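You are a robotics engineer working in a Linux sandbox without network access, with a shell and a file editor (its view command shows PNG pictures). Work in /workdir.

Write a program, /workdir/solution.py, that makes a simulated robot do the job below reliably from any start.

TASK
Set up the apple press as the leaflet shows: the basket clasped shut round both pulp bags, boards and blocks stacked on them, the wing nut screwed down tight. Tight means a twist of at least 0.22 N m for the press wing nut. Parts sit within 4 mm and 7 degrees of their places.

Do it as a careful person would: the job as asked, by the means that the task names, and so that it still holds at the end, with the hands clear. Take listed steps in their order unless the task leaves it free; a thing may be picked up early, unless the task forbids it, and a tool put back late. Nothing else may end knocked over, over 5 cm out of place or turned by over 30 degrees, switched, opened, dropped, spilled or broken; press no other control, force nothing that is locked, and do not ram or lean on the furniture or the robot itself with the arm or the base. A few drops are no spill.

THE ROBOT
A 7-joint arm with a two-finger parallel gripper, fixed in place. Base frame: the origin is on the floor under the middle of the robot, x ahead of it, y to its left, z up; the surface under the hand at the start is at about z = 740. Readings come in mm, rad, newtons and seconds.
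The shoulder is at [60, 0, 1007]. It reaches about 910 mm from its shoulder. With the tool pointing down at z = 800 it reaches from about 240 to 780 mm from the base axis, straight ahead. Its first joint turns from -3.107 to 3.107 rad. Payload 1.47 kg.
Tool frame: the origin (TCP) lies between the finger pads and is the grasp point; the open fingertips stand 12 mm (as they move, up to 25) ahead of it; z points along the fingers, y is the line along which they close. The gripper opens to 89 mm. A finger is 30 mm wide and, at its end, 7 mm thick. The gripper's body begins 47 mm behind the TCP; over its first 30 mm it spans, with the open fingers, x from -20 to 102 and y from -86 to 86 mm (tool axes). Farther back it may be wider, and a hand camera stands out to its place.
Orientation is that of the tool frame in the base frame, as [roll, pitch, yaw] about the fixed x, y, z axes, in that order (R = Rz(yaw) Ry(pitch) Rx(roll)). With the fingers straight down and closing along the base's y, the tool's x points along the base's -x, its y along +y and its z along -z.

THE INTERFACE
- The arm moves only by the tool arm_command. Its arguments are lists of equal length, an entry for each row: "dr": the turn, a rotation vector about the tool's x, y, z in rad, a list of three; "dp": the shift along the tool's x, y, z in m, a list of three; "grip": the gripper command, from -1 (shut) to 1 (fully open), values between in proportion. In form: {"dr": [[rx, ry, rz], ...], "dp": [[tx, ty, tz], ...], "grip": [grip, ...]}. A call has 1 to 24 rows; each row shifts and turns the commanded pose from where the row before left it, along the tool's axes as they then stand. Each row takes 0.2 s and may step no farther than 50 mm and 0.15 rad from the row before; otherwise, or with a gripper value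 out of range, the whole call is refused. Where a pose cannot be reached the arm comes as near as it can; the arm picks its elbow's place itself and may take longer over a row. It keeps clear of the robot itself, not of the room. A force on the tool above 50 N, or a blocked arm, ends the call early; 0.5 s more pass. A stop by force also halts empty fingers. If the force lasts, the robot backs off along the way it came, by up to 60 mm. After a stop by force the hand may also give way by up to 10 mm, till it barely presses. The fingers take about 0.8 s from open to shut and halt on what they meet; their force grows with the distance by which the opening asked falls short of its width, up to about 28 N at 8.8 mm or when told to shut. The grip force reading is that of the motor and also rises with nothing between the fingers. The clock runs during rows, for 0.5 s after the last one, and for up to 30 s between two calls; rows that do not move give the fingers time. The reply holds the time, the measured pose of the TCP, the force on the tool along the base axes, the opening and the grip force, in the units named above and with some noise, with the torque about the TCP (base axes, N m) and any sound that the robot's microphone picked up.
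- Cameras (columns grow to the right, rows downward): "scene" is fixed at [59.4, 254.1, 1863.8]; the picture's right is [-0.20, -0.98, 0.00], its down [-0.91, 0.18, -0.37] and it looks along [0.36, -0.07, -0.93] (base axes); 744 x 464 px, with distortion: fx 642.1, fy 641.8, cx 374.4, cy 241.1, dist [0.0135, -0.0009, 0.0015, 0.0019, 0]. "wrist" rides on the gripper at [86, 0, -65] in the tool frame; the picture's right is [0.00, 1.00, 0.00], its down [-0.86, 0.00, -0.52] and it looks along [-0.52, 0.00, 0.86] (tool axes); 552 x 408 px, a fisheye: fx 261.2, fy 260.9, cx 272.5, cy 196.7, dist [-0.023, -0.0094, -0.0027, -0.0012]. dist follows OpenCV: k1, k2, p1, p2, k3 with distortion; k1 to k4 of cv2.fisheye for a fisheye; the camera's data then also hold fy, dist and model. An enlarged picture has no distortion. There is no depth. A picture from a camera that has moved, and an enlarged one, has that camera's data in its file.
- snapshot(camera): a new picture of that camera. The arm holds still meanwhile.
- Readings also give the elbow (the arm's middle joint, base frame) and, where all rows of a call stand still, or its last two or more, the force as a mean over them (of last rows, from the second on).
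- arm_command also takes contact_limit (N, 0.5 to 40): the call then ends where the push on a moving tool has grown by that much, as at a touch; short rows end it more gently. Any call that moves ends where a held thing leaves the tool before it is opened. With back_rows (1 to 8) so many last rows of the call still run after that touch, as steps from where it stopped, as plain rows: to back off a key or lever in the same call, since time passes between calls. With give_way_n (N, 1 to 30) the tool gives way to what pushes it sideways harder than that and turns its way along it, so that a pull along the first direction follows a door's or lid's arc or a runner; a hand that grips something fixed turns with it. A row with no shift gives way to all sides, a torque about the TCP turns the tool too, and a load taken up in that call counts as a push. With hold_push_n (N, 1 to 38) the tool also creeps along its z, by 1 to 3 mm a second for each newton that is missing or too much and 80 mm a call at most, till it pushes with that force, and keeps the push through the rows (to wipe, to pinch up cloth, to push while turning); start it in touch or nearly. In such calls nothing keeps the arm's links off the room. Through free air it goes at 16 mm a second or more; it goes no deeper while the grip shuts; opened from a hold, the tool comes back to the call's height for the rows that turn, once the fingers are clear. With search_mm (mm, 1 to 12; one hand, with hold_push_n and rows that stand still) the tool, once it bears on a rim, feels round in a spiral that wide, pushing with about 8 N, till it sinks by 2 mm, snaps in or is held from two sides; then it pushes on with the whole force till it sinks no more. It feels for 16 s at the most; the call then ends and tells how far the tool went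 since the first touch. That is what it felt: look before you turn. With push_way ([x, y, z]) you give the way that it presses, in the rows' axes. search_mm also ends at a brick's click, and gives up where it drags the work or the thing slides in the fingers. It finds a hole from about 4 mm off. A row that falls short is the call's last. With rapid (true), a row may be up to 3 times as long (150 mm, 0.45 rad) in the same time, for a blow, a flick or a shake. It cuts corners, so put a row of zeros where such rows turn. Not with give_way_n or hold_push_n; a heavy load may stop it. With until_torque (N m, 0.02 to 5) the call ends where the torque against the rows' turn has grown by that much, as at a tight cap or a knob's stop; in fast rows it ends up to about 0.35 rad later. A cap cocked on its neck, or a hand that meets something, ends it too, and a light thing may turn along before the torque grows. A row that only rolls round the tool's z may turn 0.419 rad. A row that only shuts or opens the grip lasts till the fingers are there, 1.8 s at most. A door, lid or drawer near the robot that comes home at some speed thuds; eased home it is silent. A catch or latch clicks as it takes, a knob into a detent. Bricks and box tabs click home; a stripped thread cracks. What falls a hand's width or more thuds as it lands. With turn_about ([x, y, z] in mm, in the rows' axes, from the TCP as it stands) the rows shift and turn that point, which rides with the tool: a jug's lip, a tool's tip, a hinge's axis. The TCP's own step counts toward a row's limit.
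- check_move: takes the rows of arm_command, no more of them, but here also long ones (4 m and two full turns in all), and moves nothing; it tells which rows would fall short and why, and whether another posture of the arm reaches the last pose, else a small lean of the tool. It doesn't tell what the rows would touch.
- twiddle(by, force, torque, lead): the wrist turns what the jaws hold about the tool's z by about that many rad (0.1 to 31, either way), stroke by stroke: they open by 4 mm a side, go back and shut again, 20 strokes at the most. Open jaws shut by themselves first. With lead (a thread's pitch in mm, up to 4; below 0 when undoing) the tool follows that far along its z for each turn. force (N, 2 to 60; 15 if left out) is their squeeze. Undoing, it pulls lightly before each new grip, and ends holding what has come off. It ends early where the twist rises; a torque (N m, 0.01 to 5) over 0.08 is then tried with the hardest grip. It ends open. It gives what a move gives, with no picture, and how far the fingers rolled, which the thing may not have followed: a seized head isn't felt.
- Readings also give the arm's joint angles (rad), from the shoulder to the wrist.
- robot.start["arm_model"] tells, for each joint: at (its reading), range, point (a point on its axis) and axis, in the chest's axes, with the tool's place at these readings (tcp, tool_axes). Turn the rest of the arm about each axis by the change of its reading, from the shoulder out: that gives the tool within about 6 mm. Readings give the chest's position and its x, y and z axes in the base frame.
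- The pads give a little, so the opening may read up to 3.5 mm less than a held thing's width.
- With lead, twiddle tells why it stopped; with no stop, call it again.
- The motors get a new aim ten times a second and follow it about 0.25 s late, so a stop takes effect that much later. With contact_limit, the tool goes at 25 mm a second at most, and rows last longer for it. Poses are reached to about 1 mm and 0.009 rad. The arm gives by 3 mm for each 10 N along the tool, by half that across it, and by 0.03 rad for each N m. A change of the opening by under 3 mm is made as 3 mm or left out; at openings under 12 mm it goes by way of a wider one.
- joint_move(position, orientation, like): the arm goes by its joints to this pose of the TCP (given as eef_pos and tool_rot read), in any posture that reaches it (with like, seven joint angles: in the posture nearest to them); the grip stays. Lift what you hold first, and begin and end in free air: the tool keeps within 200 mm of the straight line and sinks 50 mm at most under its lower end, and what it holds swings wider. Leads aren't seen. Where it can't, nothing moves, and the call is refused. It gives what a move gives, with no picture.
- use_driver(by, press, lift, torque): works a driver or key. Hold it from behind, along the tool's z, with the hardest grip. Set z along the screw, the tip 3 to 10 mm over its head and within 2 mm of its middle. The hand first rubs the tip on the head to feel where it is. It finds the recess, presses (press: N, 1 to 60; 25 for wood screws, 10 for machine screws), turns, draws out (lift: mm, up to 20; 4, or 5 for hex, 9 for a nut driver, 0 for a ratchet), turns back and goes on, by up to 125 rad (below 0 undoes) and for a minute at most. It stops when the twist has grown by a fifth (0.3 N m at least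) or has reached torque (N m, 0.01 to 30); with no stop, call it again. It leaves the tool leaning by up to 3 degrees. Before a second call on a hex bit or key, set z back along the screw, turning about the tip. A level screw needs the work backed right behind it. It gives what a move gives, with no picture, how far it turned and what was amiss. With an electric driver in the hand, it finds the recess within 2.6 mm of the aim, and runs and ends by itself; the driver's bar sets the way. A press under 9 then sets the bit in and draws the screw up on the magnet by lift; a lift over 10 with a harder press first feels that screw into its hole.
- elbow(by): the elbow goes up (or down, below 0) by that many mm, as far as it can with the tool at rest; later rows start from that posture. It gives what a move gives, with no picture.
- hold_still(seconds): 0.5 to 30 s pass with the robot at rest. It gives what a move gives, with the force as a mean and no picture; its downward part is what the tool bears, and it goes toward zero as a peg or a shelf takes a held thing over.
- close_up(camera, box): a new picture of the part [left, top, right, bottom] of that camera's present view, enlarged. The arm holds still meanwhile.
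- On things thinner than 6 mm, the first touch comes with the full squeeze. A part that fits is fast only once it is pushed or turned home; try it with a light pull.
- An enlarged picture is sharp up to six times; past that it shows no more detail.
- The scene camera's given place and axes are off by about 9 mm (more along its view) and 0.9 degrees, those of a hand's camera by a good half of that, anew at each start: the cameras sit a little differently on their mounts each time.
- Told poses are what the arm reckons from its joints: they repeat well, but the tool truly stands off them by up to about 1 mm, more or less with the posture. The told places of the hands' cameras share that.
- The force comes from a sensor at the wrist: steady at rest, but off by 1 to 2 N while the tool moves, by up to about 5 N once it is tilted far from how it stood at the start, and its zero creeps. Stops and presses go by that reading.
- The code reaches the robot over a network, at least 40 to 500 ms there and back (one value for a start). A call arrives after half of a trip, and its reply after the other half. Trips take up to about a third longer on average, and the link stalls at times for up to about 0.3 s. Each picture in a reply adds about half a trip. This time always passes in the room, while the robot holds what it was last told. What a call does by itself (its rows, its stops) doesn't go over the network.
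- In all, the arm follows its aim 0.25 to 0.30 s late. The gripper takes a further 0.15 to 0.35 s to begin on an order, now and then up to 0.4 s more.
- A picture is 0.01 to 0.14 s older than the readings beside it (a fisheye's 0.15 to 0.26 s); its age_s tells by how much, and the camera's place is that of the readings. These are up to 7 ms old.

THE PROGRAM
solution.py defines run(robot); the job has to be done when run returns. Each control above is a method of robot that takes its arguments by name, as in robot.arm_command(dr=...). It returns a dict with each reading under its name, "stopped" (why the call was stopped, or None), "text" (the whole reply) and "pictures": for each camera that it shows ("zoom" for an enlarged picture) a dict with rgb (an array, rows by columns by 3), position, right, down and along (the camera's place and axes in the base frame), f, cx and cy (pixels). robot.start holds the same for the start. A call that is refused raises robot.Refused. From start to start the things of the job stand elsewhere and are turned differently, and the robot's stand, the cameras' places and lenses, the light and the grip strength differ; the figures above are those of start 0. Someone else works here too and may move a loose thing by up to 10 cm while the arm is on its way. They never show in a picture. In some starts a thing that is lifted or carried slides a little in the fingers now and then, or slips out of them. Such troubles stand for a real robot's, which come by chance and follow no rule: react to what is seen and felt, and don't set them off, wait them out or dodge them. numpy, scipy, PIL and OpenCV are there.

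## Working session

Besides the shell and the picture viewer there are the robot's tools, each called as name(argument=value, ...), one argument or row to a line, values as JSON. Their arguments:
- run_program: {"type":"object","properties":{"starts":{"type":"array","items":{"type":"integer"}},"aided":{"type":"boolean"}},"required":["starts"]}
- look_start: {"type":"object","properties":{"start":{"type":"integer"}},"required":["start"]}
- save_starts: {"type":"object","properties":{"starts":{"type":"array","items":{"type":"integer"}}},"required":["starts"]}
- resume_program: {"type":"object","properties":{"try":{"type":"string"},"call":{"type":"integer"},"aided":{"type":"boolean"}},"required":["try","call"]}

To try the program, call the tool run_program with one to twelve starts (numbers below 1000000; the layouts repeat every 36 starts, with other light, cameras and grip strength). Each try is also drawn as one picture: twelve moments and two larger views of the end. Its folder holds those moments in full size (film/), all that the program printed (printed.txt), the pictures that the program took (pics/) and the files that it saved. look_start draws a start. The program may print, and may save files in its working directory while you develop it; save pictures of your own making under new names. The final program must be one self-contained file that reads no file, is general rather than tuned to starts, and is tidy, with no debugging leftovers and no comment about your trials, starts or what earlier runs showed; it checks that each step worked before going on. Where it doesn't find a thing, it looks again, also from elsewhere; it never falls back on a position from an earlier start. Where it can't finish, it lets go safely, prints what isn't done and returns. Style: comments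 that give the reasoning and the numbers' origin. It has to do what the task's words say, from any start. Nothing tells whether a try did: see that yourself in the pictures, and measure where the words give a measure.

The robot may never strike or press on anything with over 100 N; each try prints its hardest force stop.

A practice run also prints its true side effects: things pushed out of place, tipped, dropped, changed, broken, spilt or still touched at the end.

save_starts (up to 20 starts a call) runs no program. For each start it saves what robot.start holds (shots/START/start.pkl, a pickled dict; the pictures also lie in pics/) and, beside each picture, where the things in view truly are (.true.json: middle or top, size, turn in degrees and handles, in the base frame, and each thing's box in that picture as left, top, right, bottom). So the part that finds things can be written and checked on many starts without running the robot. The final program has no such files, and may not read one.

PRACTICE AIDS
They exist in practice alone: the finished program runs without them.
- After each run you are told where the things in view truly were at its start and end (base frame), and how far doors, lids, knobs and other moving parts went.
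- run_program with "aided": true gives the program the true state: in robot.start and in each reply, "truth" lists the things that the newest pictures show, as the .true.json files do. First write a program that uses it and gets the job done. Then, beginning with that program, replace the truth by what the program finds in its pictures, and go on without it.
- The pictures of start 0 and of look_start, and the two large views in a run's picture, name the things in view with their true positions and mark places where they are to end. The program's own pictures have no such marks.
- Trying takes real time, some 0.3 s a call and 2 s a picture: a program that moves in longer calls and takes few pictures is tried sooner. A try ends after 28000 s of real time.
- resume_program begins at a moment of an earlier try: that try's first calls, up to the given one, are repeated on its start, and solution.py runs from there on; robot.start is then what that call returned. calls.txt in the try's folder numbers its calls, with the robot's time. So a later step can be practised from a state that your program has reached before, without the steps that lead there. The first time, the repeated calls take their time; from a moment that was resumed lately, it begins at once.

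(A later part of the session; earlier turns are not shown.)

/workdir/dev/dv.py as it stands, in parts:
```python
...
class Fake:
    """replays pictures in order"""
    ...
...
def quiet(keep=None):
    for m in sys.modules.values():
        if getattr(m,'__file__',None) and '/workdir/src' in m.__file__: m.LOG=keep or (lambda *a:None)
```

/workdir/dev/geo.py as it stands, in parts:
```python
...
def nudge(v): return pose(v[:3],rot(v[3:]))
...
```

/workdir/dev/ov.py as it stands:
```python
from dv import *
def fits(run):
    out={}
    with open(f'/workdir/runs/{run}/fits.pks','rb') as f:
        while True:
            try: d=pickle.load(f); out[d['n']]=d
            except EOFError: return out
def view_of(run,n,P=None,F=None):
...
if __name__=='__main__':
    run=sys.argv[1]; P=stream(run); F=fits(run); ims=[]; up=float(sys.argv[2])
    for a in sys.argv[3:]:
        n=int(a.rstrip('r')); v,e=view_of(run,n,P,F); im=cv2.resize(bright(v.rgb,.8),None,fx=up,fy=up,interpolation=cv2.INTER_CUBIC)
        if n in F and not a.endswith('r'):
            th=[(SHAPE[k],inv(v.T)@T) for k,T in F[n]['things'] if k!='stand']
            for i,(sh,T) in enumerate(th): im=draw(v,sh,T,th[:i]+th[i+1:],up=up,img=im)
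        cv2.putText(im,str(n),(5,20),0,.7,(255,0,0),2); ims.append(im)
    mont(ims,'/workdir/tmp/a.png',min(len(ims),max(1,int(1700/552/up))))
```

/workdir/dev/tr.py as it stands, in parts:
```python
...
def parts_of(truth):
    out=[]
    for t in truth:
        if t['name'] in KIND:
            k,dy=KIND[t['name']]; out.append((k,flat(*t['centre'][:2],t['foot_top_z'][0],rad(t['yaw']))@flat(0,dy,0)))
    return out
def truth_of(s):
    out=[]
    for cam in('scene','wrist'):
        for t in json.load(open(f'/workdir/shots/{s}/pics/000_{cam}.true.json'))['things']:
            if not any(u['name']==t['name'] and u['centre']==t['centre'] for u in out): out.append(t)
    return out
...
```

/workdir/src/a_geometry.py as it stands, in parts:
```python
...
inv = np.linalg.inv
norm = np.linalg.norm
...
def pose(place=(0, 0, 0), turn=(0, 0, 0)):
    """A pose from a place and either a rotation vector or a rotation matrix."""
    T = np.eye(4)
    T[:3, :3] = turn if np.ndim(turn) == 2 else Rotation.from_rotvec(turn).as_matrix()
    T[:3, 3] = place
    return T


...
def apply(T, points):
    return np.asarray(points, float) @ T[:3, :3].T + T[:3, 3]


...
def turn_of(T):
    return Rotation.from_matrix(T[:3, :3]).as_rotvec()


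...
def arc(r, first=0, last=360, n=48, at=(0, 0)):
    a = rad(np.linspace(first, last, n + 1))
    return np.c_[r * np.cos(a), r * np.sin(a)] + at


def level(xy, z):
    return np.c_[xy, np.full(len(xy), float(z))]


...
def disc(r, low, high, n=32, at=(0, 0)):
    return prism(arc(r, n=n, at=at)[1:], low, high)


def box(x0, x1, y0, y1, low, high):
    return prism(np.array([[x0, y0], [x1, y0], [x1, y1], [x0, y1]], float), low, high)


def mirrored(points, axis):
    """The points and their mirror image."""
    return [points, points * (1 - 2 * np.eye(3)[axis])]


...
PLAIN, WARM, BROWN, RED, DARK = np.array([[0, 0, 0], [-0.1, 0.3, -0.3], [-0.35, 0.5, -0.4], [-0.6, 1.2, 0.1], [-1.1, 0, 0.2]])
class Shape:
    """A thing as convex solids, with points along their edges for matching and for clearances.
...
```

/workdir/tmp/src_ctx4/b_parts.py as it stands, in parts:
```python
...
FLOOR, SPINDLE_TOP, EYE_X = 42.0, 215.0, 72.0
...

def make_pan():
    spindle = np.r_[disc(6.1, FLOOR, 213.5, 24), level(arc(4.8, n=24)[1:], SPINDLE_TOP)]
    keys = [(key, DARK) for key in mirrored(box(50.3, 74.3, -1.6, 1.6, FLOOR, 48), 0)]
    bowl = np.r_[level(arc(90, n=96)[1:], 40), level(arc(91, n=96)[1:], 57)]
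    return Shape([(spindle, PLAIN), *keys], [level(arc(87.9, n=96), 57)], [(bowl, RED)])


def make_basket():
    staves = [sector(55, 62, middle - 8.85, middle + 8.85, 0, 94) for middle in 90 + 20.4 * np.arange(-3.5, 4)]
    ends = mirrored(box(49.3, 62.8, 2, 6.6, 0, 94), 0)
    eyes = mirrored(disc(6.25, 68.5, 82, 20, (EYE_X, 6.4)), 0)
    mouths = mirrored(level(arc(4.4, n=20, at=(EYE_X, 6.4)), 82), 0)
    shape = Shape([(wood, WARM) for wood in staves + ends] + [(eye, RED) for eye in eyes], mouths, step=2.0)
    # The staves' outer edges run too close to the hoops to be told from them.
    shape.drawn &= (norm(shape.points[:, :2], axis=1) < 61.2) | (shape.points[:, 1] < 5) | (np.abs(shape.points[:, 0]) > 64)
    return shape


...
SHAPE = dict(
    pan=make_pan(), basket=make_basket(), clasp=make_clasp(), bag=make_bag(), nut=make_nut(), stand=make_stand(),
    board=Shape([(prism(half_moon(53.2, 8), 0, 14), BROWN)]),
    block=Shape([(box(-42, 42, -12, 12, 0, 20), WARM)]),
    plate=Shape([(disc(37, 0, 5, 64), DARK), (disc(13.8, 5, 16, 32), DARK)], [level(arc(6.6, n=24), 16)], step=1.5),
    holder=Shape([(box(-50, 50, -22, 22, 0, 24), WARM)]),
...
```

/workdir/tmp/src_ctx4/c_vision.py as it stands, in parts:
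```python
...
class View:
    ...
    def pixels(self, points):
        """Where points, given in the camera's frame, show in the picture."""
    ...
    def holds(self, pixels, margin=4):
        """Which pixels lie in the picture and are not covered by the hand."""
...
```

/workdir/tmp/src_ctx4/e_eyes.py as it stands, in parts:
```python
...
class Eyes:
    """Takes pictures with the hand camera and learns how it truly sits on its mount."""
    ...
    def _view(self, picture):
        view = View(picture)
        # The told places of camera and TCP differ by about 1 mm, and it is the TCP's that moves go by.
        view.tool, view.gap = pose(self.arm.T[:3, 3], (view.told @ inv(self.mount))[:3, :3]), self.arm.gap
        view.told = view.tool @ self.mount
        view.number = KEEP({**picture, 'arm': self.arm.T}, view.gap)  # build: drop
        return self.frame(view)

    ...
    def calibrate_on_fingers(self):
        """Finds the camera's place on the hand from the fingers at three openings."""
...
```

```bash
cd /workdir; cat src/i_job.py
```

```text
from h_scout import *  # build: drop


# ---------------------------------------------------------------- taking and carrying

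class Hold:
    """A part in the jaws, with its pose T in the tool's frame and the tool's pose where it was taken."""

    def __init__(self, thing, g, tool):
        self.thing, self.grasp, self.source = thing, g, tool
        self.first = self.T = inv(tool) @ thing.T @ g.skew
        self.body = np.r_[hand(round(g.width)).skin, apply(self.T, thing.shape.skin)]
        # Flat pads let a part slide and swing in their plane. Curved parts are only pinched along a
        # line, so they also twist about what was upright when they were taken, by up to 5 degrees.
        upright = tool[2, :3]
        self.axes = np.array([np.cross((0, 1, 0), upright), (0, 1, 0), upright]).T
        twist = dict(basket=0.03, nut=0.03, bag=0.06, board=0.06).get(thing.kind, 0.01)
        self.play = np.array([2, 0.5 + 12 * twist, 2, 0.012, 0.05, twist])

    def slid(self, x):
        return nudged(self.first, fingertip(self.grasp.width) * UP, x[:3], self.axes @ x[3:])


class Porter(Scout):
    """Takes parts, carries them and sets them down."""

    def __init__(self, robot):
        super().__init__(robot)
        self.hold = None

    def check_hold(self):
        """Keeps the held part's pose up to date, and notices by the closing jaws if it has slipped out."""
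        thing = self.hold.thing
        thing.T = self.arm.T @ self.hold.T
        if self.arm.gap < self.hold.grasp.width / 2 or "left the tool" in (self.arm.stopped or ""):
            LOG("SLIP", thing.kind, thing.middle)  # build: drop
            self.hold = None
            self.forget(thing)
            if thing.kind == "block":
                self.rests["block"] = [np.eye(4), rolled("block", np.eye(4), (np.pi / 2, 0, 0))]
            raise Lost(thing)

    def follow(self, way, **options):
        stopped = self.arm.go(*way, **options)
        self.check_hold()
        if stopped:
            raise Lost(self.hold.thing)

    def grip(self, thing, g, take):
        """Brings the tool from just above a part down to take, grips the part and lifts it."""
        arm, opening = self.arm, self.arm.gap
        arm.go(shifted(take, LIFT * UP))
        if arm.go(take, step=4, contact_limit=5) and arm.T[2, 3] > take[2, 3] + 4:
            raise Lost(thing.holder or thing)
        if abs(arm.jaws(0) - g.width) > 4:
            arm.jaws(opening)
            self.forget(thing)
            raise Lost(thing)
        self.hold, thing.holder = Hold(thing, g, arm.T), None
        self.follow([shifted(arm.aim, LIFT * UP)], step=8)

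    def take(self, thing, g):
        """Looks at a loose part, grips it and lifts it."""
        self.arm.jaws(g.opening)
        tool = thing.T @ g.skew @ g.T
        lookout = self.planner().perch(self.eyes.facing(thing.middle, *heading(tool), 300), g.opening, 235)
        if lookout is None:
            raise Unfinished(f"no view of the {thing.kind} is in reach")
        self.travel(lookout, 235)
        view = self.eyes.look()
        if self.pan_gone([view]):
            raise Lost(self.pan)
        self.sight(thing, view, 4)
        # A last look from just above, since the part may have been moved while the arm came down.
        self.travel(shifted(thing.T @ g.skew @ g.T, LIFT * UP), 0)
        seen = thing.holder or thing
        self.sight(thing, self.eyes.zoom(apply(seen.T, seen.shape.corners)), 2.5)
        self.grip(thing, g, thing.T @ g.skew @ g.T)

    def way_to(self, T):
        """A low way for the tool with its part to T, or as near to it as the arm reaches."""
        planner = self.planner(self.hold.thing)
        end = planner.within_reach(T)
        way = None if end is None else planner.route(self.arm.aim, end, self.hold.body, 14, 25)
        if way is None:
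            raise Unfinished(f"no way to carry the {self.hold.thing.kind} was found")
        return way

    def shows_press(self, T):
        """Whether the camera would see a good part of the pan's rim, with the tool and the held part at T."""
        points = apply(inv(T) @ self.pan.T, level(arc(90, n=24), 57))
        inside = self.eyes.first.holds(self.eyes.first.pixels(apply(inv(self.eyes.mount), points)), 20)
        eye = self.eyes.mount[:3, 3]
        behind = self.hold.thing.shape.hides(apply(inv(self.hold.T), eye), apply(inv(self.hold.T), points))
        return (inside & ~behind).mean() > 0.4

    def carry(self, goal):
        """Carries the part to the press, with a look at the pan on the way, before it could strike a moved one."""
        way = self.way_to(goal @ inv(self.hold.T))
        showing = [k for k, T in enumerate(way[:-1]) if self.shows_press(T)]
        # The pan's radius, 100 mm that it may have been moved, and half a basket.
        afar = [k for k in showing if norm(way[k][:2, 3] - self.pan.T[:2, 3]) > 270]
        for k in afar[-1:] or showing[:1]:
            self.follow(way[:k + 1], step=25)
            way = way[k + 1:]
            if self.pan_gone([self.eyes.zoom(apply(self.pan.T, self.pan.shape.corners))]):
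                raise Lost(self.pan)
        self.follow(way, step=25)

    def let_go(self):
        self.hold = None
        self.arm.jaws(self.arm.gap + LET_GO)
        self.arm.move(LIFT * UP, step=8)

    def set_down(self, T):
        """Brings the tool over T, lowers the part till it touches, and lets go."""
        self.follow(self.way_to(shifted(T, LIFT * UP)), step=25)
        self.arm.go(shifted(T, -4 * UP), step=2, contact_limit=4)
        self.check_hold()
        self.let_go()

    def fetch(self, thing):
        """Sets a part upright on a free spot in easy reach."""
        middle = thing.shape.middle
        spots = self.free_spots(thing)[::6] if thing.kind != "clasp" else []
        for spot in spots[:4]:
            goals = [flat(*spot, self.table, yaw) @ flat(-middle[0], -middle[1], 0) @ turn
                     for yaw in rad(np.arange(0, 360, 30)) for turn in upturns(thing.kind)]
            plan = self.planner(thing).plan(thing, fetching_grasps(thing.kind), goals, LIFT * UP, self.solids(thing), 0)
            if plan:
                LOG("== fetch", thing.kind, spot, f"cost {plan.cost:.1f}", np.degrees(turn_of(plan.grasp.skew)), np.degrees(heading(thing.T @ plan.grasp.skew @ plan.grasp.T)))  # build: drop
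                self.take(thing, plan.grasp)
                self.set_down(plan.goal @ inv(self.hold.T))
                thing.T = plan.goal
                return
        raise Unfinished(f"no way to take the {thing.kind} was found")


def upturns(kind):
    """A part as it is and, if it looks the same so, upside down."""
    return [np.eye(4)] + [rolled(kind, np.eye(4), (0, np.pi, 0))] * (kind in ("bag", "board", "block"))


def symmetries(kind):
    """The turns after which a part looks the same."""
    step = dict(plate=30, nut=30, clasp=180, block=180).get(kind, 360)
    return [flat(0, 0, 0, rad(a)) @ turn for a in range(0, 360, step) for turn in upturns(kind)]


# ---------------------------------------------------------------- the job

# What goes where, in the leaflet's order: a kind of part and its seats in the pan's frame. Halves are
# aimed outward by half their play, so that they clear each other, the keys and the spindle.
HALF_TURN = flat(0, 0, 0, np.pi)
STEPS = [(kind, [seat] if kind in ("plate", "nut") else [seat, HALF_TURN @ seat]) for kind, seat in [
    ("basket", flat(0, 1.3, FLOOR)), ("clasp", flat(EYE_X, 0, 98)), ("bag", flat(0, 0.8, FLOOR)),
    ("board", flat(0, 1.4, 130)), ("block", flat(21, 0, 144, np.pi / 2)), ("block", flat(0, 21, 164)),
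    ("plate", flat(0, 0, 184)), ("nut", flat(0, 0, SPINDLE_TOP - 2))]]
# How high over its seat a part is lined up: about 10 mm over the rim, eye or spindle that it has to pass.
HOVER = dict(basket=24, clasp=35, bag=104, board=18, block=12, plate=41, nut=12)
# How far a part may be let go over its seat where the fingers do not fit into the basket or between blocks.
MOST_DROP = dict(bag=33, board=5, block=3)
# Where to aim, one try after the other, when a part lands on a rim: the play is only about 1 mm each way.
RETRIES = [(0, 0), (0, 1), (0, -1), (1.3, 0), (-1.3, 0), (1, 1.8), (-1, -1.8)]
NUT_SEAT, PITCH = 200.0, 1.75  # the plate's top, and the lead of the M12 spindle
TIGHT = 0.33  # N m: half as much again as the 0.22 asked for, since the reading is good to only 0.03


class Job(Porter):
    """Builds up the press."""

    def __init__(self, robot):
        super().__init__(robot)
        self.steps, self.faults = [(kind, list(seats)) for kind, seats in STEPS], []

    def look_at(self, thing, seat, spindle):
        """An enlarged picture of a part and of its seat with 20 mm round it, and maybe of the spindle's top."""
        corners = thing.shape.corners
        around = corners + 20 * np.sign(corners - thing.shape.middle) * (1, 1, 0)
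        top = disc(10, SPINDLE_TOP, SPINDLE_TOP, 4 * spindle)
        return self.eyes.zoom(np.r_[apply(thing.T, corners), apply(self.pan.T, np.r_[apply(seat, around), top])])

    def measure(self, seat):
        """Finds the held part and the press in one picture, so that the camera's errors cancel."""
        self.check_hold()
        hold, thing = self.hold, self.hold.thing
        on_spindle = thing.kind in ("plate", "nut")
        view = self.look_at(thing, seat, on_spindle)
        terms = [term(view, thing.shape, lambda x: view.tool @ hold.slid(x), self.solids(thing))]
        fit = Fit(terms, hold.play, 8)
        if fit.support < 0.4:
            # It may have slid in the fingers.
            fit = max(fit, Fit(terms, hold.play * (3, 1, 3, 1, 3, 1), 20), key=lambda fit: fit.support)
        hold.T = hold.slid(fit.x)
        thing.T = view.tool @ hold.T
        LOG("  held", fit.x * (1, 1, 1, 57, 57, 57), f"{fit.support:.2f} n{fit.count:.0f}")  # build: drop
        self.find_press([view], thing, ["pan"] if on_spindle else ["pan", "basket", "board", "block"])
        TRUE(self, thing, view)  # build: drop

    def line_up(self, seat):
        """Hovers the part right over its seat, given in the pan's frame."""
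        thing = self.hold.thing
        for _ in range(4):
            self.measure(seat)
            hover = shifted(self.pan.T @ seat, HOVER[thing.kind] * UP)
            off = norm((apply(hover, thing.shape.corners) - apply(thing.T, thing.shape.corners))[:, :2], axis=1).max()
            self.arm.go(hover @ inv(self.hold.T), step=10, rest=2)
            if off < 2.5:
                break

    def lower(self, goal, drop):
        """Lowers the part till it touches or is drop over its goal; returns whether it got there."""
        kind, put = self.hold.thing.kind, shifted(goal @ inv(self.hold.T), drop * UP)
        # Only the clasp has to push, to draw the eyes onto its prongs. More force swings a part in the fingers.
        limit = 6 if kind in ("clasp", "bag") else 3
        if self.arm.aim[2, 3] < put[2, 3] + 45 or not self.arm.go(shifted(put, 40 * UP), step=4, contact_limit=limit):
            self.check_hold()
            self.arm.go(put if drop else shifted(put, -6 * UP), step=1.5, contact_limit=limit)
        self.check_hold()
        short = self.arm.T[2, 3] - put[2, 3]
        LOG("  lowered", (self.arm.T - put)[:3, 3], "drop", round(drop, 1), bool(self.arm.stopped))  # build: drop
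        # Rims, keys and eyes stand 6 mm or more over a seat; a board is let go before it is that far in.
        return not self.arm.stopped if kind == "board" else short < 3.5

    def insert(self, seat, drop):
        """Lowers the held part into its seat, aiming a little differently each time that it lands on a rim."""
        kind = self.hold.thing.kind
        for x, y in RETRIES:
            aim = seat @ flat(x, y, 0)
            self.line_up(aim)
            if self.lower(self.pan.T @ aim, drop):
                return
            self.arm.go(shifted(self.pan.T @ aim @ inv(self.hold.T), HOVER[kind] * UP), step=8)
        raise Unfinished(f"a {kind} would not go into its place")

    def inspect(self, thing, seat):
        """Measures a part that has been let go; returns by what shift and how many degrees it is off its seat.

        Seen from straight over the spindle, its place does not depend on any height; a second view tells those.
        """
        thing.T = self.pan.T @ seat
        views = [self.look_at(thing, seat, False)]
        R = pointing(heading(self.arm.aim)[0], 0.26)
        above = self.planner().perch(pose(apply(self.pan.T, 370 * UP) - R @ self.eyes.mount[:3, 3], R), self.arm.gap, 235)
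        if above is not None:
            self.travel(above, 0)
            views.append(self.look_at(thing, seat, True))
        self.find_press(views, thing, ["pan"])
        goal = self.pan.T @ seat
        middle = apply(goal, thing.shape.middle)
        terms = [term(view, thing.shape, lambda x: nudged(goal, middle, x[:3], x[3:]), self.solids(thing)) for view in views]
        fit = Fit(terms, [1.5, 1.5, 1.2, 0.02, 0.02, 0.3 if thing.kind == "nut" else 0.03], 7)
        if fit.support < 0.4:
            fit = max(fit, Fit(terms, [6, 6, 4, 0.05, 0.05, 0.3], 22), key=lambda fit: fit.support)
        thing.T = nudged(goal, middle, fit.x[:3], fit.x[3:])
        LOG("  seated", fit.x * (1, 1, 1, 57, 57, 57), f"{fit.support:.2f} n{fit.count:.0f}"); TRUE(self, thing, views[-1])  # build: drop
        if fit.support < 0.2:
            raise Lost(thing)
        return fit.x[:3], np.degrees(norm(fit.x[3:5] if thing.kind in ("plate", "nut") else fit.x[3:]))

    def seat(self, thing, plan):
        """Brings a part to its seat, checks it there, and takes it again if it does not sit well."""
        seat, kind = inv(self.pan.T) @ plan.goal, thing.kind
        outward = (apply(plan.goal, thing.shape.middle) - self.pan.T[:3, 3]) * (1, 1, 0)
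        if kind in ("plate", "nut"):
            # A part for the spindle first waits aside, so that the camera sees the spindle's top past it.
            outward = -(plan.goal @ plan.grasp.T)[:3, 0] * (1, 1, 0) * 1.4
        else:
            outward /= norm(outward)
        self.take(thing, plan.grasp)
        self.carry(shifted(plan.goal, 40 * outward + (HOVER[kind] + 8) * UP))
        aim = seat
        for tries_left in (2, 1, 0):
            try:
                self.insert(aim, plan.drop)
            except Lost:
                # A part that has slipped out over its seat may well have landed in it.
                if self.hold:
                    raise
                self.arm.jaws(plan.grasp.width + LET_GO)
                self.arm.move(LIFT * UP, step=8)
            else:
                if kind == "nut":
                    seat = self.tighten()
                self.let_go()
            shift, turn = self.inspect(thing, seat)
            # Only blocks lie free, and so are held to half the 4 mm allowed; the others are guided by their seats.
            good = norm(shift[:2]) < (2 if kind == "block" else 3.3) and abs(shift[2]) < 3 and turn < 4
            drop = max(0, plan.drop - shift[2])
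            if good or kind == "nut" or drop > 6 or not tries_left:
                break
            take = shifted(thing.T @ plan.grasp.T, drop * UP)
            self.travel(shifted(take, LIFT * UP), 0)
            self.grip(thing, plan.grasp, take)
            if kind == "block" and norm(shift) < 5:
                aim = shifted(aim, -0.5 * (inv(self.pan.T)[:3, :3] @ shift) * (1, 1, 0))
        if abs(shift[2]) > 5:
            raise Unfinished(f"a {kind} is not down in its place")
        if norm(shift) > 4 or turn > 7:
            self.faults.append(f"a {kind} sits {norm(shift):.1f} mm and {turn:.0f} degrees off its place")

    def screw(self, angle, step, rest=0, **options):
        """Turns the tool clockwise round the spindle; returns why it was stopped, or None."""
        axis, count = inv(self.arm.aim) @ pose(self.pan.T[:3, 3]), int(abs(angle) / step) + 1
        return self.arm.rows([axis @ flat(0, 0, 0, -angle / count) @ inv(axis)] * count + [np.eye(4)] * rest, **options)

    def tighten(self):
        """Runs the nut down by half turns and tightens it; returns its pose in the pan's frame."""
        arm, g = self.arm, self.hold.grasp
        height, zero = arm.T[2, 3], arm.torque[2]
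        seated = height - (self.hold.thing.T[2, 3] - self.pan.T[2, 3] - NUT_SEAT)
        # From the spindle's top it is 15 mm at the most, or 17 half turns.
        for _ in range(24):
            angle = 2.0 - arm.joints[6]
            height = max(seated, height - PITCH * angle / (2 * np.pi))
            # A light push lets the thread catch. Running free, the twist stays under 0.06 N m.
            if self.screw(angle, 0.135, hold_push_n=4, until_torque=0.1):
                arm.aim = arm.T
                while arm.joints[6] < 2.85:
                    self.screw(0.03, 0.02, rest=2)
                    LOG("slow", arm.joints[6].round(2).item(), (arm.torque[2] - zero).round(2).item(), round(arm.T[2, 3] - seated, 1))  # build: drop
                    if arm.torque[2] - zero > TIGHT:
                        return flat(0, 0, NUT_SEAT, yaw_of(inv(self.pan.T) @ arm.T @ inv(g.T)))
            LOG("stroke", arm.joints[6].round(2).item(), (arm.torque[2] - zero).round(2).item(), round(arm.T[2, 3] - seated, 1), round(height - seated, 1))  # build: drop
            # The open fingers rise over the wings, go back by half a turn and grip the hub again.
            self.hold = None
            again = pose((*self.pan.T[:2, 3], height), pointing(heading(arm.T)[0] + np.pi))
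            arm.aim = arm.T
            arm.jaws(g.opening)
            arm.rows([pose((0, 0, -12))] * 2 + [pose(turn=(0, 0, -np.pi / 8))] * 8)
            arm.go(shifted(again, 24 * UP), again, step=10)
            zero = arm.torque[2]
            if abs(arm.jaws(0) - g.width) > 6:
                raise Unfinished("the nut could not be gripped again")
        raise Unfinished("the nut did not get tight")

    # ------------------------------------------------------------ the steps

    def plan(self, thing, seat):
        """A Plan for a part to a seat in the pan's frame, or None."""
        goal, choice = self.pan.T @ seat, grasps(thing.kind)
        if thing.kind == "board":
            # A board fits its basket half with only 1.5 mm to spare, so it goes by where that half stands.
            half = min((part for part in self.press if part.kind == "basket"),
                       key=lambda part: norm(part.middle - apply(goal, thing.shape.middle)))
            goal = flat(*apply(half.T, (0, 0.2, 0))[:2], goal[2, 3], yaw_of(half.T))
        elif thing.kind == "nut":
            choice = [g for g in choice if g.T[2, 2] < -0.999]
        plan = self.planner(thing).plan(thing, choice, [goal @ turn for turn in symmetries(thing.kind)],
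                                        HOVER[thing.kind] * UP, self.solids(thing), MOST_DROP.get(thing.kind, 0))
        if plan and thing.kind == "nut":
            # With the wrist wound back, the first stroke takes the nut well onto its thread.
            wrist = self.reach.joints(plan.goal @ plan.grasp.T)[6]
            plan = plan._replace(goal=plan.goal @ flat(0, 0, 0, wrist + 2.2))
        return plan

    def fill(self, kind, seats):
        """Works toward filling one of the seats with the nearest part of the kind."""
        things = [thing for thing in self.loose if thing.kind == kind]
        if not things:
            # A clasp may still be in its holder, and is counted again with it.
            self.loose = [thing for thing in self.loose if (kind, thing.kind) != ("clasp", "holder")]
            self.gather(self.sweep(np.linspace(86, -34, 8)))
            if kind not in (thing.kind for thing in self.loose):
                raise Unfinished(f"a {kind} was not found")
            return
        thing = min(things, key=lambda thing: norm(thing.middle - self.pan.middle))
        plans = [(plan, k) for k, seat in enumerate(seats) if (plan := self.plan(thing, seat))]
        if not plans:
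            self.fetch(thing)
            return
        plan, k = min(plans, key=lambda entry: entry[0].cost)
        LOG("==", kind, f"cost {plan.cost:.1f} drop {plan.drop:.0f}", np.degrees(heading(thing.T @ plan.grasp.T)), np.degrees(heading(plan.goal @ plan.grasp.T)), plan.grasp.T[:3, 3])  # build: drop
        self.seat(thing, plan)
        del seats[k]
        self.forget(thing)
        self.press.append(thing)

    def put_back(self):
        """Sets the part in hand, if any, down where it was taken."""
        if self.hold:
            with contextlib.suppress(Lost):
                self.set_down(self.hold.source)

    def work(self):
        for kind, seats in self.steps:
            for _ in range(12):
                if seats:
                    HOOK("step", self)  # build: drop
                    try:
                        self.fill(kind, seats)
                    except Lost as lost:
                        LOG("LOST", lost.thing.kind)  # build: drop
                        self.put_back()
                        self.arm.move(LIFT * UP, step=8)
                        self.search(np.r_[lost.thing.middle[:2], self.table + 30])
            if seats:
                raise Unfinished(f"a {kind} did not stay in its place")

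    def leave(self):
        """Frees the hand without letting anything fall, and takes it up and away from the work."""
        with contextlib.suppress(Unfinished):
            self.put_back()
        if self.hold:
            self.arm.move(-300 * UP, step=4, contact_limit=4)
        if self.arm.grip < -0.99:
            self.let_go()
        with contextlib.suppress(Unfinished):
            self.travel(self.outlook(self.reach.bearing(self.arm.T[:3, 3]), 330, 0.3))


def run(robot):
    job = Job(robot)
    try:
        job.survey()
        job.work()
    except Unfinished as trouble:
        print(f"Stopped, since {trouble}.")
    job.leave()
    for fault in job.faults + [f"{len(seats)} x {kind} not in place" for kind, seats in job.steps if seats]:
        print("Not done:", fault)
```

```bash
cd /workdir; cat dev/probe.py dev/dv.py dev/m23.py dev/sm.sh dev/tr.py; ls runs | tail -8; ls runs/020* | head -30
```

```text
"""practice-only logging against the truth"""
from tr import *
import pickle
NAME={v[0]:k for k,v in KIND.items()}; NAME['holder']='clasp holder'
class Spy:
    def __init__(s,robot): s.r=robot; s.start=robot.start; s.Refused=robot.Refused; STATE['truth']=robot.start.get('truth')
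    def __getattr__(s,name):
        def call(**k):
            STATE['calls']=STATE.get('calls',0)+(name!='check_move'); r=getattr(s.r,name)(**k)
            if r.get('truth'): STATE['truth']=r['truth']
            return r
        return call
def compare(job,thing,view):
    pickle.dump(dict(n=view.number,nudge=job.eyes.nudge,things=[(t.kind,t.T) for t in job.others(thing)+[thing]],press=len(job.press)),open('fits.pks','ab'))
    tr=STATE['truth'] or []; out=[]
    for t in (thing,job.pan):
        c=[u for u in tr if u['name']==NAME[t.kind]]
        if not c or t.kind=='pan' and norm(thing.middle[:2]-t.middle[:2])>130: continue
        off=dict(pan=(0,0,107),basket=(0,31,47),bag=(0,30,44),board=(0,30.5,7)).get(t.kind,t.shape.middle); m=apply(t.T,off)
        ce=lambda u:np.array(u['centre'])+(apply(flat(0,0,0,rad(u['yaw'])),(0,9,0)) if t.kind=='pan' else 0)
        u=min(c,key=lambda u:norm(ce(u)-m)); out.append(f"{t.kind} {m-ce(u)} y{np.degrees(wrap(2*(yaw_of(t.T)-rad(u['yaw']))))/2:.1f} lean {np.degrees(lean_of(t.T)):.1f}/{u['tilt']}")
    LOG('    #%d err'%view.number,*out)

def on_step(job):
    e=job.eyes; r=job.arm.robot; job.arm.robot=e.robot=None; keep=e.fingers,e.first.tones,e.first.materials; e.fingers=[]; e.first.tones=e.first.materials=None
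    sh=[(t,t.shape) for t in job.others()]
    for t,_ in sh: t.shape=None
    pickle.dump(job,open(f"ck{STATE['calls']}.pkl",'wb')); job.arm.robot=e.robot=r; e.fingers,e.first.tones,e.first.materials=keep; LOG('checkpoint',STATE['calls'])
    for t,x in sh: t.shape=x
def restore(robot,run,call):
    job=pickle.load(open(f'/workdir/runs/{run}/ck{call}.pkl','rb')); job.arm.robot=job.eyes.robot=robot; STATE['calls']=call
    for t in job.others(): t.shape=SHAPE[t.kind]
    return job
import sys; sys.path[:0]=['/workdir/src','/workdir/dev','/workdir']
import pickle, numpy as np, cv2, time
np.set_printoptions(suppress=True,linewidth=200,precision=2)
from f_find import *
from mont import mont
def load(run):
    out=[]
    for p in pickle.load(open(f'/workdir/runs/{run}/pics.pkl','rb')):
        v=View(p); v.pic=p; v.tag=p['tag']; out.append(v)
    return out
def bright(rgb,g=.65): return np.clip((rgb/255.)**g*280,0,255).astype(np.uint8)
def draw(view,shape,T,screens=(),up=1,img=None,col=None):
    if img is None: img=cv2.resize(bright(view.rgb),None,fx=up,fy=up,interpolation=cv2.INTER_CUBIC)
    e=Edges(view,shape,T,screens,1.5)
    if len(e.points):
        ok=(e.strength*np.exp(-0.5*(e.offset/np.maximum(.5*e.scale,1)[:,None])**2)).max(1)>.3
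        for (u,v),o in zip((e.pixels+.5)*up-.5,ok):
            cv2.circle(img,(int(round(u*4)),int(round(v*4))),3,col or ((0,255,0) if o else (0,120,255)),-1,cv2.LINE_AA,2)
    return img
def shapefit(terms,build,par,free,widths=(1.5,1,.7,.5,.4)):
    """terms: (view, shapename, posefn(par), extra) ; build(name,par,extra)->Shape ; free: names. shape params start with 's'"""
    from scipy.spatial import cKDTree
    par=dict(par)
    for width in widths:
        cache={}; Js=[];rs=[];ws=[]
        for v,name,pf,extra in terms:
            key=(name,extra)
            if key not in cache:
                m=build(name,par,extra); D={}
                for k in free:
                    if k.startswith('s'+name+'_'):
                        m2=build(name,{**par,k:par[k]+.01},extra)
                        F=lambda m:np.c_[m.points,10*np.abs(m.along),10*m.owner]
                        j=cKDTree(F(m2)).query(F(m))[1]; d=m2.points[j]-m.points; d-=(d*m2.along[j]).sum(1)[:,None]*m2.along[j]; d[norm(d,axis=1)>.06]=0; D[k]=d
                cache[key]=m,D,cKDTree(m.points)
            m,D,tree=cache[key]; T=pf(par); e=Edges(v,m,T,(),3*width)
            if not len(e.points): continue
            i=tree.query(e.points)[1]; off,q=e.nearest(width); J=np.zeros((len(off),len(free)))
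            for c,k in enumerate(free):
                if k in D: J[:,c]=((v.pixels(apply(T,e.points+D[k][i]))-e.pixels)*e.across).sum(1)*100
                elif k[0]!='s':
                    T2=pf({**par,k:par[k]+.01})
                    if not np.array_equal(T2,T): J[:,c]=e.shifts(T2)*100
            Js.append(J/e.scale[:,None]); rs.append(off/e.scale); ws.append(e.weight*q)
        J,r,w=map(np.concatenate,(Js,rs,ws)); d=np.zeros(len(free))
        for it in range(6):
            rr=r-J@d; W=w/(1+(rr/width)**2)**2; d=np.linalg.solve(J.T@(J*W[:,None])+.5*np.eye(len(d)),J.T@(W*r))
        for c,k in enumerate(free): par[k]+=d[c]
    print('median miss',np.median(np.abs(rr[w>.3])).round(3))
    return par
def pr(par,pre): print({k.split('_')[-1]:round(float(v),2) for k,v in par.items() if k.startswith(pre)})
def survey_of(s):
    par=pickle.load(open('/workdir/tmp/par.pkl','rb')); x=np.array([par[f'c{s}_{i}'] for i in range(6)])+[0,0,1.4,0,0,0]
    V=load(f'008_start{s}')
    for v in V: v.T=v.told@pose(x[:3],x[3:]*.005)
    return V,pickle.load(open(f'/workdir/runs/008_start{s}/truth.pkl','rb'))
import a_geometry,e_eyes,f_find
e_eyes.KEEP=lambda *a:None
def stream(run):
    out=[]
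    with open(f'/workdir/runs/{run}/pics.pks','rb') as f:
        while True:
            try: out.append(pickle.load(f))
            except EOFError: return out
class Fake:
    """replays pictures in order"""
    def __init__(s,run):
        s.pics=stream(run); s.k=1; st=int(run.split('start')[1]); s.start=pickle.load(open(f'/workdir/shots/{st%36}/start.pkl','rb')); s.start['pictures']['wrist']=s.pics[0]
        s.reach=Reach(s.start); s.T=pose(s.start['eef_pos'],Rotation.from_euler('xyz',s.start['tool_rot']).as_matrix()); s.gap=88.7; s.T=s.pics[0].get('arm',s.T); s.mount=inv(s.T)@View(s.pics[0]).told
    def jaws(s,g): s.gap=s.pics[s.k]['gap']; return s.gap
    def snapshot(s,**k): s.gap=s.pics[s.k]['gap']; s.k+=1; p=s.pics[s.k-1]; s.T=p.get('arm',View(p).told@inv(s.mount)); return {'pictures':{'wrist':p,'zoom':p}}
    close_up=snapshot
def eyes_of(run):
    f=Fake(run); e=Eyes(f,f); e.calibrate_on_fingers(); return e
def quiet(keep=None):
    for m in sys.modules.values():
        if getattr(m,'__file__',None) and '/workdir/src' in m.__file__: m.LOG=keep or (lambda *a:None)
from ov import *
quiet()
def build(name,p,extra):
    g=lambda k:p['span_'+k]
    spindle=np.r_[disc(g('rs'),FLOOR,g('zc'),24),level(arc(g('rt'),n=24)[1:],g('top'))]
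    keys=[(k,DARK) for k in mirrored(box(g('k0'),g('k1'),-g('kw'),g('kw'),g('floor'),g('kz')),0)]
    bowl=np.r_[level(arc(g('rb'),n=96)[1:],g('zb')),level(arc(g('ro'),n=96)[1:],g('zr'))]
    ribs=[]
    for m in range(30,360,60):
        a=g('ra'); ribs.append(level(np.r_[arc(g('r1'),m-a,m+a,8),arc(g('r0'),m+a,m-a,8),arc(g('r1'),m-a,m+a,8)[:1]],g('rz')))
    return Shape([(spindle,PLAIN),*keys],[level(arc(g('ri'),n=96),g('zr')),*ribs],[(bowl,RED)])
par={'span_'+k:v for k,v in dict(rs=6.1,zc=213.5,rt=4.8,top=215,k0=50.3,k1=74.3,kw=1.6,floor=42,kz=48,rb=89,zb=41.5,ro=91,zr=57,ra=18,r1=71.4,r0=67.5,rz=47.7,ri=87.9).items()}
terms=[]; free=[k for k in par if k[5:] not in('top','floor')]; runs={}
for run,true in (('020_start8',(560,100)),('020_start0',(508,162)),('019_start0',(508,162)),('019_start2',(560,0)),('018_start2',(560,0))):
    f=Fake(run); e=Eyes(f,f); e.calibrate_on_fingers(); P=f.pics; base=e.nudge.copy(); V=[]
    for n in range(13,17):
        f.k=n; V.append(e._view(f.snapshot()['pictures']['zoom']))
    F=fits(run); T0=flat(*true,740,np.pi/2)
    piv=apply(inv(e.mount@base),20*UP)
    def turned(x,base=base,piv=piv): return base@nudged(np.eye(4),piv,x[:3],x[3:6])
    sh=build('pan',par,0)
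    fit=Fit([(v,sh,lambda x,v=v:inv(v.told@turned(x))@shifted(T0,x[6:9])@flat(0,0,0,x[9]),()) for v in V],[.3,.3,.3,.01,.01,.01,1.5,1.5,.1,.002],10)
    print(run,fit.x*(1,1,1,200,200,200,1,1,1,57),round(fit.support,2))
    for i in range(10): par[f'{run}{i}']=fit.x[i]*(1,1,1,200,200,200,1,1,1,57)[i]
    free+=[f'{run}{i}' for i in (3,4,5,6,7,9)]
    for v in V:
        def pf(p,v=v,run=run,turned=turned,T0=T0):
            x=np.array([p[f'{run}{i}'] for i in range(10)])/(1,1,1,200,200,200,1,1,1,57); return inv(v.told@turned(x))@shifted(T0,x[6:9])@flat(0,0,0,x[9])
        terms.append((v,'pan',pf,0))
    runs[run]=V
par=shapefit(terms,build,par,free,(1.2,1,.7,.5,.4,.4)); pr(par,'span')
for run in runs: print(run,np.array([par[f'{run}{i}'] for i in range(10)]))
sh=build('pan',par,0); mont([draw(v,sh,pf(par),up=1.5)[60:800] for v,_,pf,_ in (terms[0],terms[5])],'/workdir/tmp/a.png',2)
#!/bin/bash
# summary of a run's log: no arm lines
bash /workdir/dev/lg.sh /workdir/runs/$1/log.txt 400 | sed -n '/checkpoint/,$p' | grep -v "^ [0-9]" | sed -E 's/ \+- \[[^]]*\]//' | cut -c1-${2:-150}
import sys; sys.path[:0]=['/workdir/src','/workdir/dev','/workdir']
from g_plan import *
import json,pickle
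KIND={'press pan':('pan',9),'basket half':('basket',-31),'steel clasp':('clasp',0),'apple pulp bag':('bag',-30),'half-moon board':('board',-30.5),'press block':('block',0),'thrust plate':('plate',0),'press wing nut':('nut',0)}
def parts_of(truth):
    out=[]
    for t in truth:
        if t['name'] in KIND:
            k,dy=KIND[t['name']]; out.append((k,flat(*t['centre'][:2],t['foot_top_z'][0],rad(t['yaw']))@flat(0,dy,0)))
    return out
def truth_of(s):
    out=[]
    for cam in('scene','wrist'):
        for t in json.load(open(f'/workdir/shots/{s}/pics/000_{cam}.true.json'))['things']:
            if not any(u['name']==t['name'] and u['centre']==t['centre'] for u in out): out.append(t)
    return out
def holder_of(parts):
    c=[T for k,T in parts if k=='clasp']
    if len(c)<2: return []
    m=(c[0][:3,3]+c[1][:3,3])/2; return [(SHAPE['holder'],flat(m[0],m[1],740,yaw_of(c[0])))]
def slots(kind):
    pi=np.pi
    return dict(basket=[[flat(0,0,42,a)] for a in(0,pi)],bag=[[flat(0,0,42,a)] for a in(0,pi)],board=[[flat(0,0,130,a)] for a in(0,pi)],
      clasp=[[flat(x,0,99,a) for a in(0,pi)] for x in(72,-72)],
      block=[[flat(x,0,144,a) for a in(pi/2,-pi/2)] for x in(21,-21)],block2=[[flat(0,y,164,a) for a in(0,pi)] for y in(21,-21)],
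      plate=[[flat(0,0,184,rad(a)) for a in range(0,360,45)]],nut=[[flat(0,0,215,rad(a)) for a in range(0,360,45)]])[kind]
015_start2
016_start2
017_start2
018_start2
019_start0
019_start2
020_start0
020_start8
runs/020_start0:
calls.txt
ck34.pkl
film
film.png
fits.pks
log.txt
pics
pics.pks
printed.txt
solution.py

runs/020_start8:
calls.txt
ck108.pkl
ck132.pkl
ck146.pkl
ck171.pkl
ck196.pkl
ck34.pkl
ck61.pkl
ck84.pkl
film
film.png
fits.pks
log.txt
pics
pics.pks
printed.txt
solution.py
```

```bash
cd /workdir; cat dev/ov.py; export OMP_NUM_THREADS=1 OPENBLAS_NUM_THREADS=1; cd dev; time python m23.py; cd ..; sed -n 1,200p runs/020_start8/log.txt | grep -v "^    [0-9]" | head -60 | cut -c1-170
```

```text
from dv import *
def fits(run):
    out={}
    with open(f'/workdir/runs/{run}/fits.pks','rb') as f:
        while True:
            try: d=pickle.load(f); out[d['n']]=d
            except EOFError: return out
def view_of(run,n,P=None,F=None):
    P=P or stream(run); F=F or fits(run); f=Fake(run); f.pics=P; e=Eyes(f,f); e.nudge=F[min(F,key=lambda k:abs(k-n))]['nudge']; f.gap=P[n]['gap']; f.T=P[n].get('arm',View(P[n]).told@inv(e.mount)); return e._view(P[n]),e
if __name__=='__main__':
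    run=sys.argv[1]; P=stream(run); F=fits(run); ims=[]; up=float(sys.argv[2])
    for a in sys.argv[3:]:
        n=int(a.rstrip('r')); v,e=view_of(run,n,P,F); im=cv2.resize(bright(v.rgb,.8),None,fx=up,fy=up,interpolation=cv2.INTER_CUBIC)
        if n in F and not a.endswith('r'):
            th=[(SHAPE[k],inv(v.T)@T) for k,T in F[n]['things'] if k!='stand']
            for i,(sh,T) in enumerate(th): im=draw(v,sh,T,th[:i]+th[i+1:],up=up,img=im)
        cv2.putText(im,str(n),(5,20),0,.7,(255,0,0),2); ims.append(im)
    mont(ims,'/workdir/tmp/a.png',min(len(ims),max(1,int(1700/552/up))))
020_start8 [ 0.1 -0.1 -0.3  0.8 -0.1 -0.1  1.1 -0.8 -0.   0. ] 0.63
020_start0 [ 0.1  0.  -2.5  3.6 -0.5  0.2  0.2 -1.7 -0.2  0. ] 0.63
019_start0 [-0.3 -0.3 -2.8  3.9 -1.   1.  -0.1 -2.4 -0.2 -0.1] 0.63
019_start2 [-0.2 -0.5 -1.1  1.  -0.6  0.4 -0.7 -0.7 -0.1 -0.1] 0.58
018_start2 [-0.2 -0.6 -1.1  1.8 -0.6  0.4 -0.7 -0.7 -0.1 -0.1] 0.59
median miss 0.143
{'rs': 6.1, 'zc': 212.66, 'rt': 4.54, 'top': 215.0, 'k0': 49.94, 'k1': 74.1, 'kw': 1.78, 'floor': 42.0, 'kz': 42.61, 'rb': 88.59, 'zb': 37.8, 'ro': 91.1, 'zr': 56.4, 'ra': 18.08, 'r1': 71.5, 'r0': 67.02, 'rz': 46.64, 'ri': 88.0}
020_start8 [ 0.1 -0.1 -0.3  1.1 -0.1 -0.2  1.1 -0.8 -0.   0.2]
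020_start0 [ 0.1  0.  -2.5  3.9 -0.5  0.4  0.3 -1.7 -0.2  0.2]
019_start0 [-0.3 -0.3 -2.8  4.2 -1.   1.3 -0.  -2.4 -0.2 -0.1]
019_start2 [-0.2 -0.5 -1.1  1.3 -0.6  0.7 -0.7 -0.7 -0.1 -0.1]
018_start2 [-0.2 -0.6 -1.1  2.1 -0.7  0.7 -0.7 -0.7 -0.1 -0.1]
fingers [-5.6  3.8 -3.4] [-0.5 -0.8 -0.8] 0.58
  found pan [561.6 100.6 867.5] 0 lean 0 [82.6 44. ] 1.13
pan [-5.7  4.3 -3.7] [ 0.5 -0.9 -0.9] [561.1  99.2 739.8] 87.6 0.59
  stand [ 874.3 -161.4  739.8] 90 0.33 620
  stand [706.1 365.8 739.8] -89 0.33 556
  found board [415.1 257.9 746.8] -155 lean 0 [97.1 72.1] 1.48
  found board [404.4 489.7 746.8] 166 lean 0 [93.8 65.8] 1.4
  found block [ 498.  -286.4  749.8] 58 lean 0 [90.  62.8] 1.34
  found block [511.2 -42.7 749.8] -26 lean 0 [89.1 64. ] 1.34
  found block [ 473.2 -139.1  749.8] -112 lean 0 [93.  57.5] 1.33
  found bag [564.9 592.4 785. ] -22 lean 0 [94.6 54.9] 1.33
  found bag [427.6 660.7 785. ] 10 lean 0 [92.4 57.2] 1.32
  found holder [ 576.4 -336.3  751.8] 97 lean 0 [87.2 61.3] 1.3
  found block [ 611.7 -109.   749.8] 148 lean 0 [88.8 58.2] 1.3
  found plate [383.7 -74.4 747.8] 0 lean 0 [81.  57.7] 1.21
  found basket [320.9 105.8 786.8] 160 lean 0 [90.2 43. ] 1.2
  found basket [631.8 347.2 786.8] -95 lean 0 [83.1 37.6] 1.09
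  found nut [ 418.5 -360.   751.8] -88 lean 0 [60.7 55.2] 0.99
checkpoint 34
== basket cost 0.4 drop 0 [-20. -15.] [-92.4 -15. ] [-6.5 58.  98.1]
  press [561.4  99.7 739.4] [ 0.3  0.5 -0.4  0. ] 0.51 n229
sight basket [320.5 104.5 786.8] [-0.4 -1.4 -0. ] 0.64 0.44
    #17 err basket [ 2.6  0.5 -0.2] y0.1 lean 0.0/0
sight basket [317.9 104.6 786.8] [-2.6  0.1 -0. ] 0.65 0.60
    #18 err basket [-0.   0.7 -0.2] y0.0 lean 0.0/0
  press [561.2 100.  740.5] [0.1 0.8 0.7 0.1] 0.52 n317
  held [-0.1 -1.   0.3 -0.5  0.7 -1.6] 0.52 n260
  press [561.9 100.  740.2] [0.8 0.8 0.4 0.1] 0.50 n305
    #20 err basket [ 1.4  0.4 -0.4] y-0.8 lean 0.9/1 pan [1.9 0.  0.2] y-2.3 lean 0.0/0
  held [-0.1 -0.8  0.4 -0.5  0.6 -1.2] 0.55 n393
  press [561.  100.1 740.7] [-0.9  0.1  0.9  0. ] 0.58 n473
    #21 err basket [ 1.2  0.1 -0.4] y-0.2 lean 0.3/1 pan [1.  0.1 0.7] y-2.4 lean 0.0/0
  lowered [0.4 0.6 5.6] drop 0.0 True
  held [ 0.  -0.9  0.5 -0.9  0.5 -1. ] 0.54 n397
  press [561.   99.9 740.8] [-0.  -0.2  1.   0. ] 0.57 n462
    #22 err basket [ 1.3  0.6 -1. ] y-0.5 lean 0.7/1 pan [ 1.  -0.1  0.8] y-2.4 lean 0.0/0
  lowered [-0.4 -0.1  2.1] drop 0.0 True
  press [561.1  99.4 740.6] [ 0.1 -0.5  0.8 -0.1] 0.57 n1600
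  seated [-0.2 -0.1 -0.8 -0.2 -0.1  1.4] 0.60 n1419
    #24 err basket [ 1.6 -0.4 -0.2] y-0.1 lean 0.3/0 pan [ 1.1 -0.6  0.6] y-2.5 lean 0.0/0
checkpoint 61
== basket cost 0.1 drop 0 [84.9 15. ] [87.5 15. ] [ 6.5 58.  98.1]
  press [558.9  96.2 740.1] [-2.1 -3.2  0.3 -0. ] 0.45 n53
sight basket [629.3 345.5 786.8] [-2.5 -1.7 -0. ] 0.90 0.48
    #25 err basket [ 0.2  0.5 -0.2] y-0.0 lean 0.0/0
sight basket [629.3 344.  786.8] [ 0.1 -1.5 -0. ] 0.81 0.65
    #26 err basket [ 0.3 -1.  -0.2] y-0.1 lean 0.0/0
  press [560.6  98.3 739.5] [-0.5 -1.1 -0.3 -0. ] 0.54 n503
  held [-0.2 -0.3  0.4 -0.7  0.1  1.9] 0.64 n230
  press [560.5  98.4 739.4] [-0.6 -1.  -0.4  0.1] 0.56 n1010
    #28 err basket [-0.3 -1.4 -0.9] y0.4 lean 1.1/1 pan [ 0.5 -1.6 -0.6] y-2.3 lean 0.0/0
  held [-0.2 -0.2  0.1 -0.5  0.   1.9] 0.66 n371
  press [560.5  98.6 739.6] [ 0.   0.2 -0.2  0.3] 0.61 n1218
    #29 err basket [-0.7 -0.9 -0.3] y-0.3 lean 0.3/0 pan [ 0.5 -1.4 -0.4] y-2.1 lean 0.0/0
  lowered [0.6 0.3 2.7] drop 0.0 True
  press [560.7  99.5 739.7] [ 0.2  0.9 -0.1 -0. ] 0.58 n1222
  seated [-0.3  0.2  0.2  0.3 -0.4  1.7] 0.57 n1087
    #31 err basket [-0.3 -0.7 -0.1] y0.3 lean 0.5/0 pan [ 0.7 -0.5 -0.3] y-2.4 lean 0.0/0
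checkpoint 84
== clasp cost 0.0 drop 0 [97.  8.] [-92.4   8. ] [-3.5  0.  64.8]
real	0m37.302s
user	0m35.584s
sys	0m1.071s
```

```bash
cd /workdir; cp -r src tmp/src_ctx5; python - <<'E'
import re
p='src/b_parts.py'; s=open(p).read()
a=s.index('def make_pan():'); b=s.index('def make_basket():')
s=s[:a]+'''def make_pan():
    spindle = np.r_[disc(6.1, FLOOR, 212.7, 24), level(arc(4.5, n=24)[1:], SPINDLE_TOP)]
    keys = [(key, DARK) for key in mirrored(box(50, 74.1, -1.8, 1.8, FLOOR, 42.6), 0)]
    bowl = np.r_[level(arc(88.6, n=96)[1:], 37.8), level(arc(91.1, n=96)[1:], 56.4)]
    ribs = [level(np.r_[arc(71.5, a - 18, a + 18, 8), arc(67, a + 18, a - 18, 8), arc(71.5, a - 18, n=0)], 46.6)
            for a in range(30, 360, 60)]
    return Shape([(spindle, PLAIN), *keys], [level(arc(88, n=96), 56.4), *ribs], [(bowl, RED)])


'''+s[b:]
open(p,'w').write(s)
E
cat > dev/m24.py <<'E'
# is the told focal length right? fit nudge + f scale on fingers and on survey fisheye views against the truth
from ov import *
from tr import parts_of,truth_of
quiet()
for run in sys.argv[1:]:
    st=int(run.split('start')[1]); f=Fake(run); e=Eyes(f,f); e.calibrate_on_fingers(); base=e.nudge.copy(); V=[]
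    for n in range(4,17):
        f.k=n; V.append(e._view(f.snapshot()['pictures']['zoom']))
    parts=parts_of(truth_of(st)); F=fits(run); known=[(SHAPE[k],T) for k,T in parts]
    base=F[min(F)]['nudge']
    def cam(v,x):
        # scaling f for a lens is, near enough, scaling angles: done by changing the view's f inside place()
        v.f,v.fy=v.f0*(1+x[6]),v.fy0*(1+x[6]); return v.told@base@pose(x[:3],x[3:6])
    for v in V+[v for v,_ in e.fingers]: v.f0,v.fy0=v.f,v.fy
    for name,vs,kinds in (('fisheye',V[:9],('block','board','plate','pan')),('both',V,('block','board','plate','pan'))):
      for fs in (1e-5,.01):
        terms=[(v,SHAPE[k],lambda x,v=v,T=T:inv(cam(v,x))@T,()) for v in vs for k,T in parts if k in kinds and v.holds(v.pixels(apply(inv(v.told)@T,[SHAPE[k].middle])))[0] and norm(v.told[:2,3]-T[:2,3])<450]
        fit=Fit(terms,[2,2,3,.007,.007,.007,fs],6)
        N=base@pose(fit.x[:3],fit.x[3:6]); print(run,name,len(terms),N[:3,3],turn_of(N)*200,'f%%',round(fit.x[6]*100,2),'+-',round(fit.error[6]*100,2),round(fit.support,3))
        for v in V: v.f,v.fy=v.f0,v.fy0
    print('   fingers only',e.nudge[:3,3],turn_of(e.nudge)*200,'run',base[:3,3],turn_of(base)*200)
E
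export OMP_NUM_THREADS=1 OPENBLAS_NUM_THREADS=1; cd dev; (python m24.py 020_start0 > ../tmp/o1.txt 2>&1 &) ; python m24.py 020_start8 019_start2; cat ../tmp/o1.txt
```

```text
020_start8 fisheye 30 [-4.8  3.9 -3.8] [-1.  -1.2 -0.7] f%% 0.0 +- 0.0 0.544
020_start8 fisheye 30 [-4.9  3.6 -5.3] [-1.1 -1.2 -0.7] f%% 0.25 +- 0.05 0.545
020_start8 both 41 [-5.3  1.6 -3.7] [-1.7 -1.  -0.6] f%% 0.0 +- 0.0 0.359
020_start8 both 41 [-5.4  1.7 -6.1] [-1.7 -1.  -0.6] f%% 0.42 +- 0.03 0.358
   fingers only [-5.6  3.8 -3.4] [-0.5 -0.8 -0.8] run [-5.7  4.3 -3.7] [ 0.5 -0.9 -0.9]
019_start2 fisheye 25 [  3.4  -0.9 -10.7] [-1.1  1.9 -0.2] f%% -0.0 +- 0.0 0.501
019_start2 fisheye 25 [ 3.4 -0.1 -6.8] [-0.8  1.9 -0.2] f%% -0.68 +- 0.07 0.501
019_start2 both 37 [  1.9  -0.2 -10.3] [-0.7  2.4 -0.1] f%% -0.0 +- 0.0 0.387
019_start2 both 37 [ 1.8 -0.3 -7.2] [-0.7  2.4 -0.1] f%% -0.62 +- 0.04 0.394
   fingers only [ 2.6  0.  -8. ] [-1.2  2.3 -0.2] run [ 3.1  1.  -8.6] [0.5 1.6 0.2]
020_start0 fisheye 32 [  2.7   2.3 -13. ] [ 3.1 -1.  -2.2] f%% -0.0 +- 0.0 0.527
020_start0 fisheye 32 [  2.7   2.3 -12.4] [ 3.2 -1.  -2.2] f%% -0.1 +- 0.07 0.528
020_start0 both 38 [  4.1  -0.3 -13.3] [ 2.2 -1.5 -2.2] f%% 0.0 +- 0.0 0.387
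020_start0 both 38 [  4.1  -0.3 -14. ] [ 2.3 -1.5 -2.2] f%% 0.13 +- 0.04 0.387
   fingers only [ 2.2 -0.9 -8.6] [-0.8 -0.7 -2. ] run [ 2.4  1.6 -9.8] [ 3.7 -1.1 -2. ]
```

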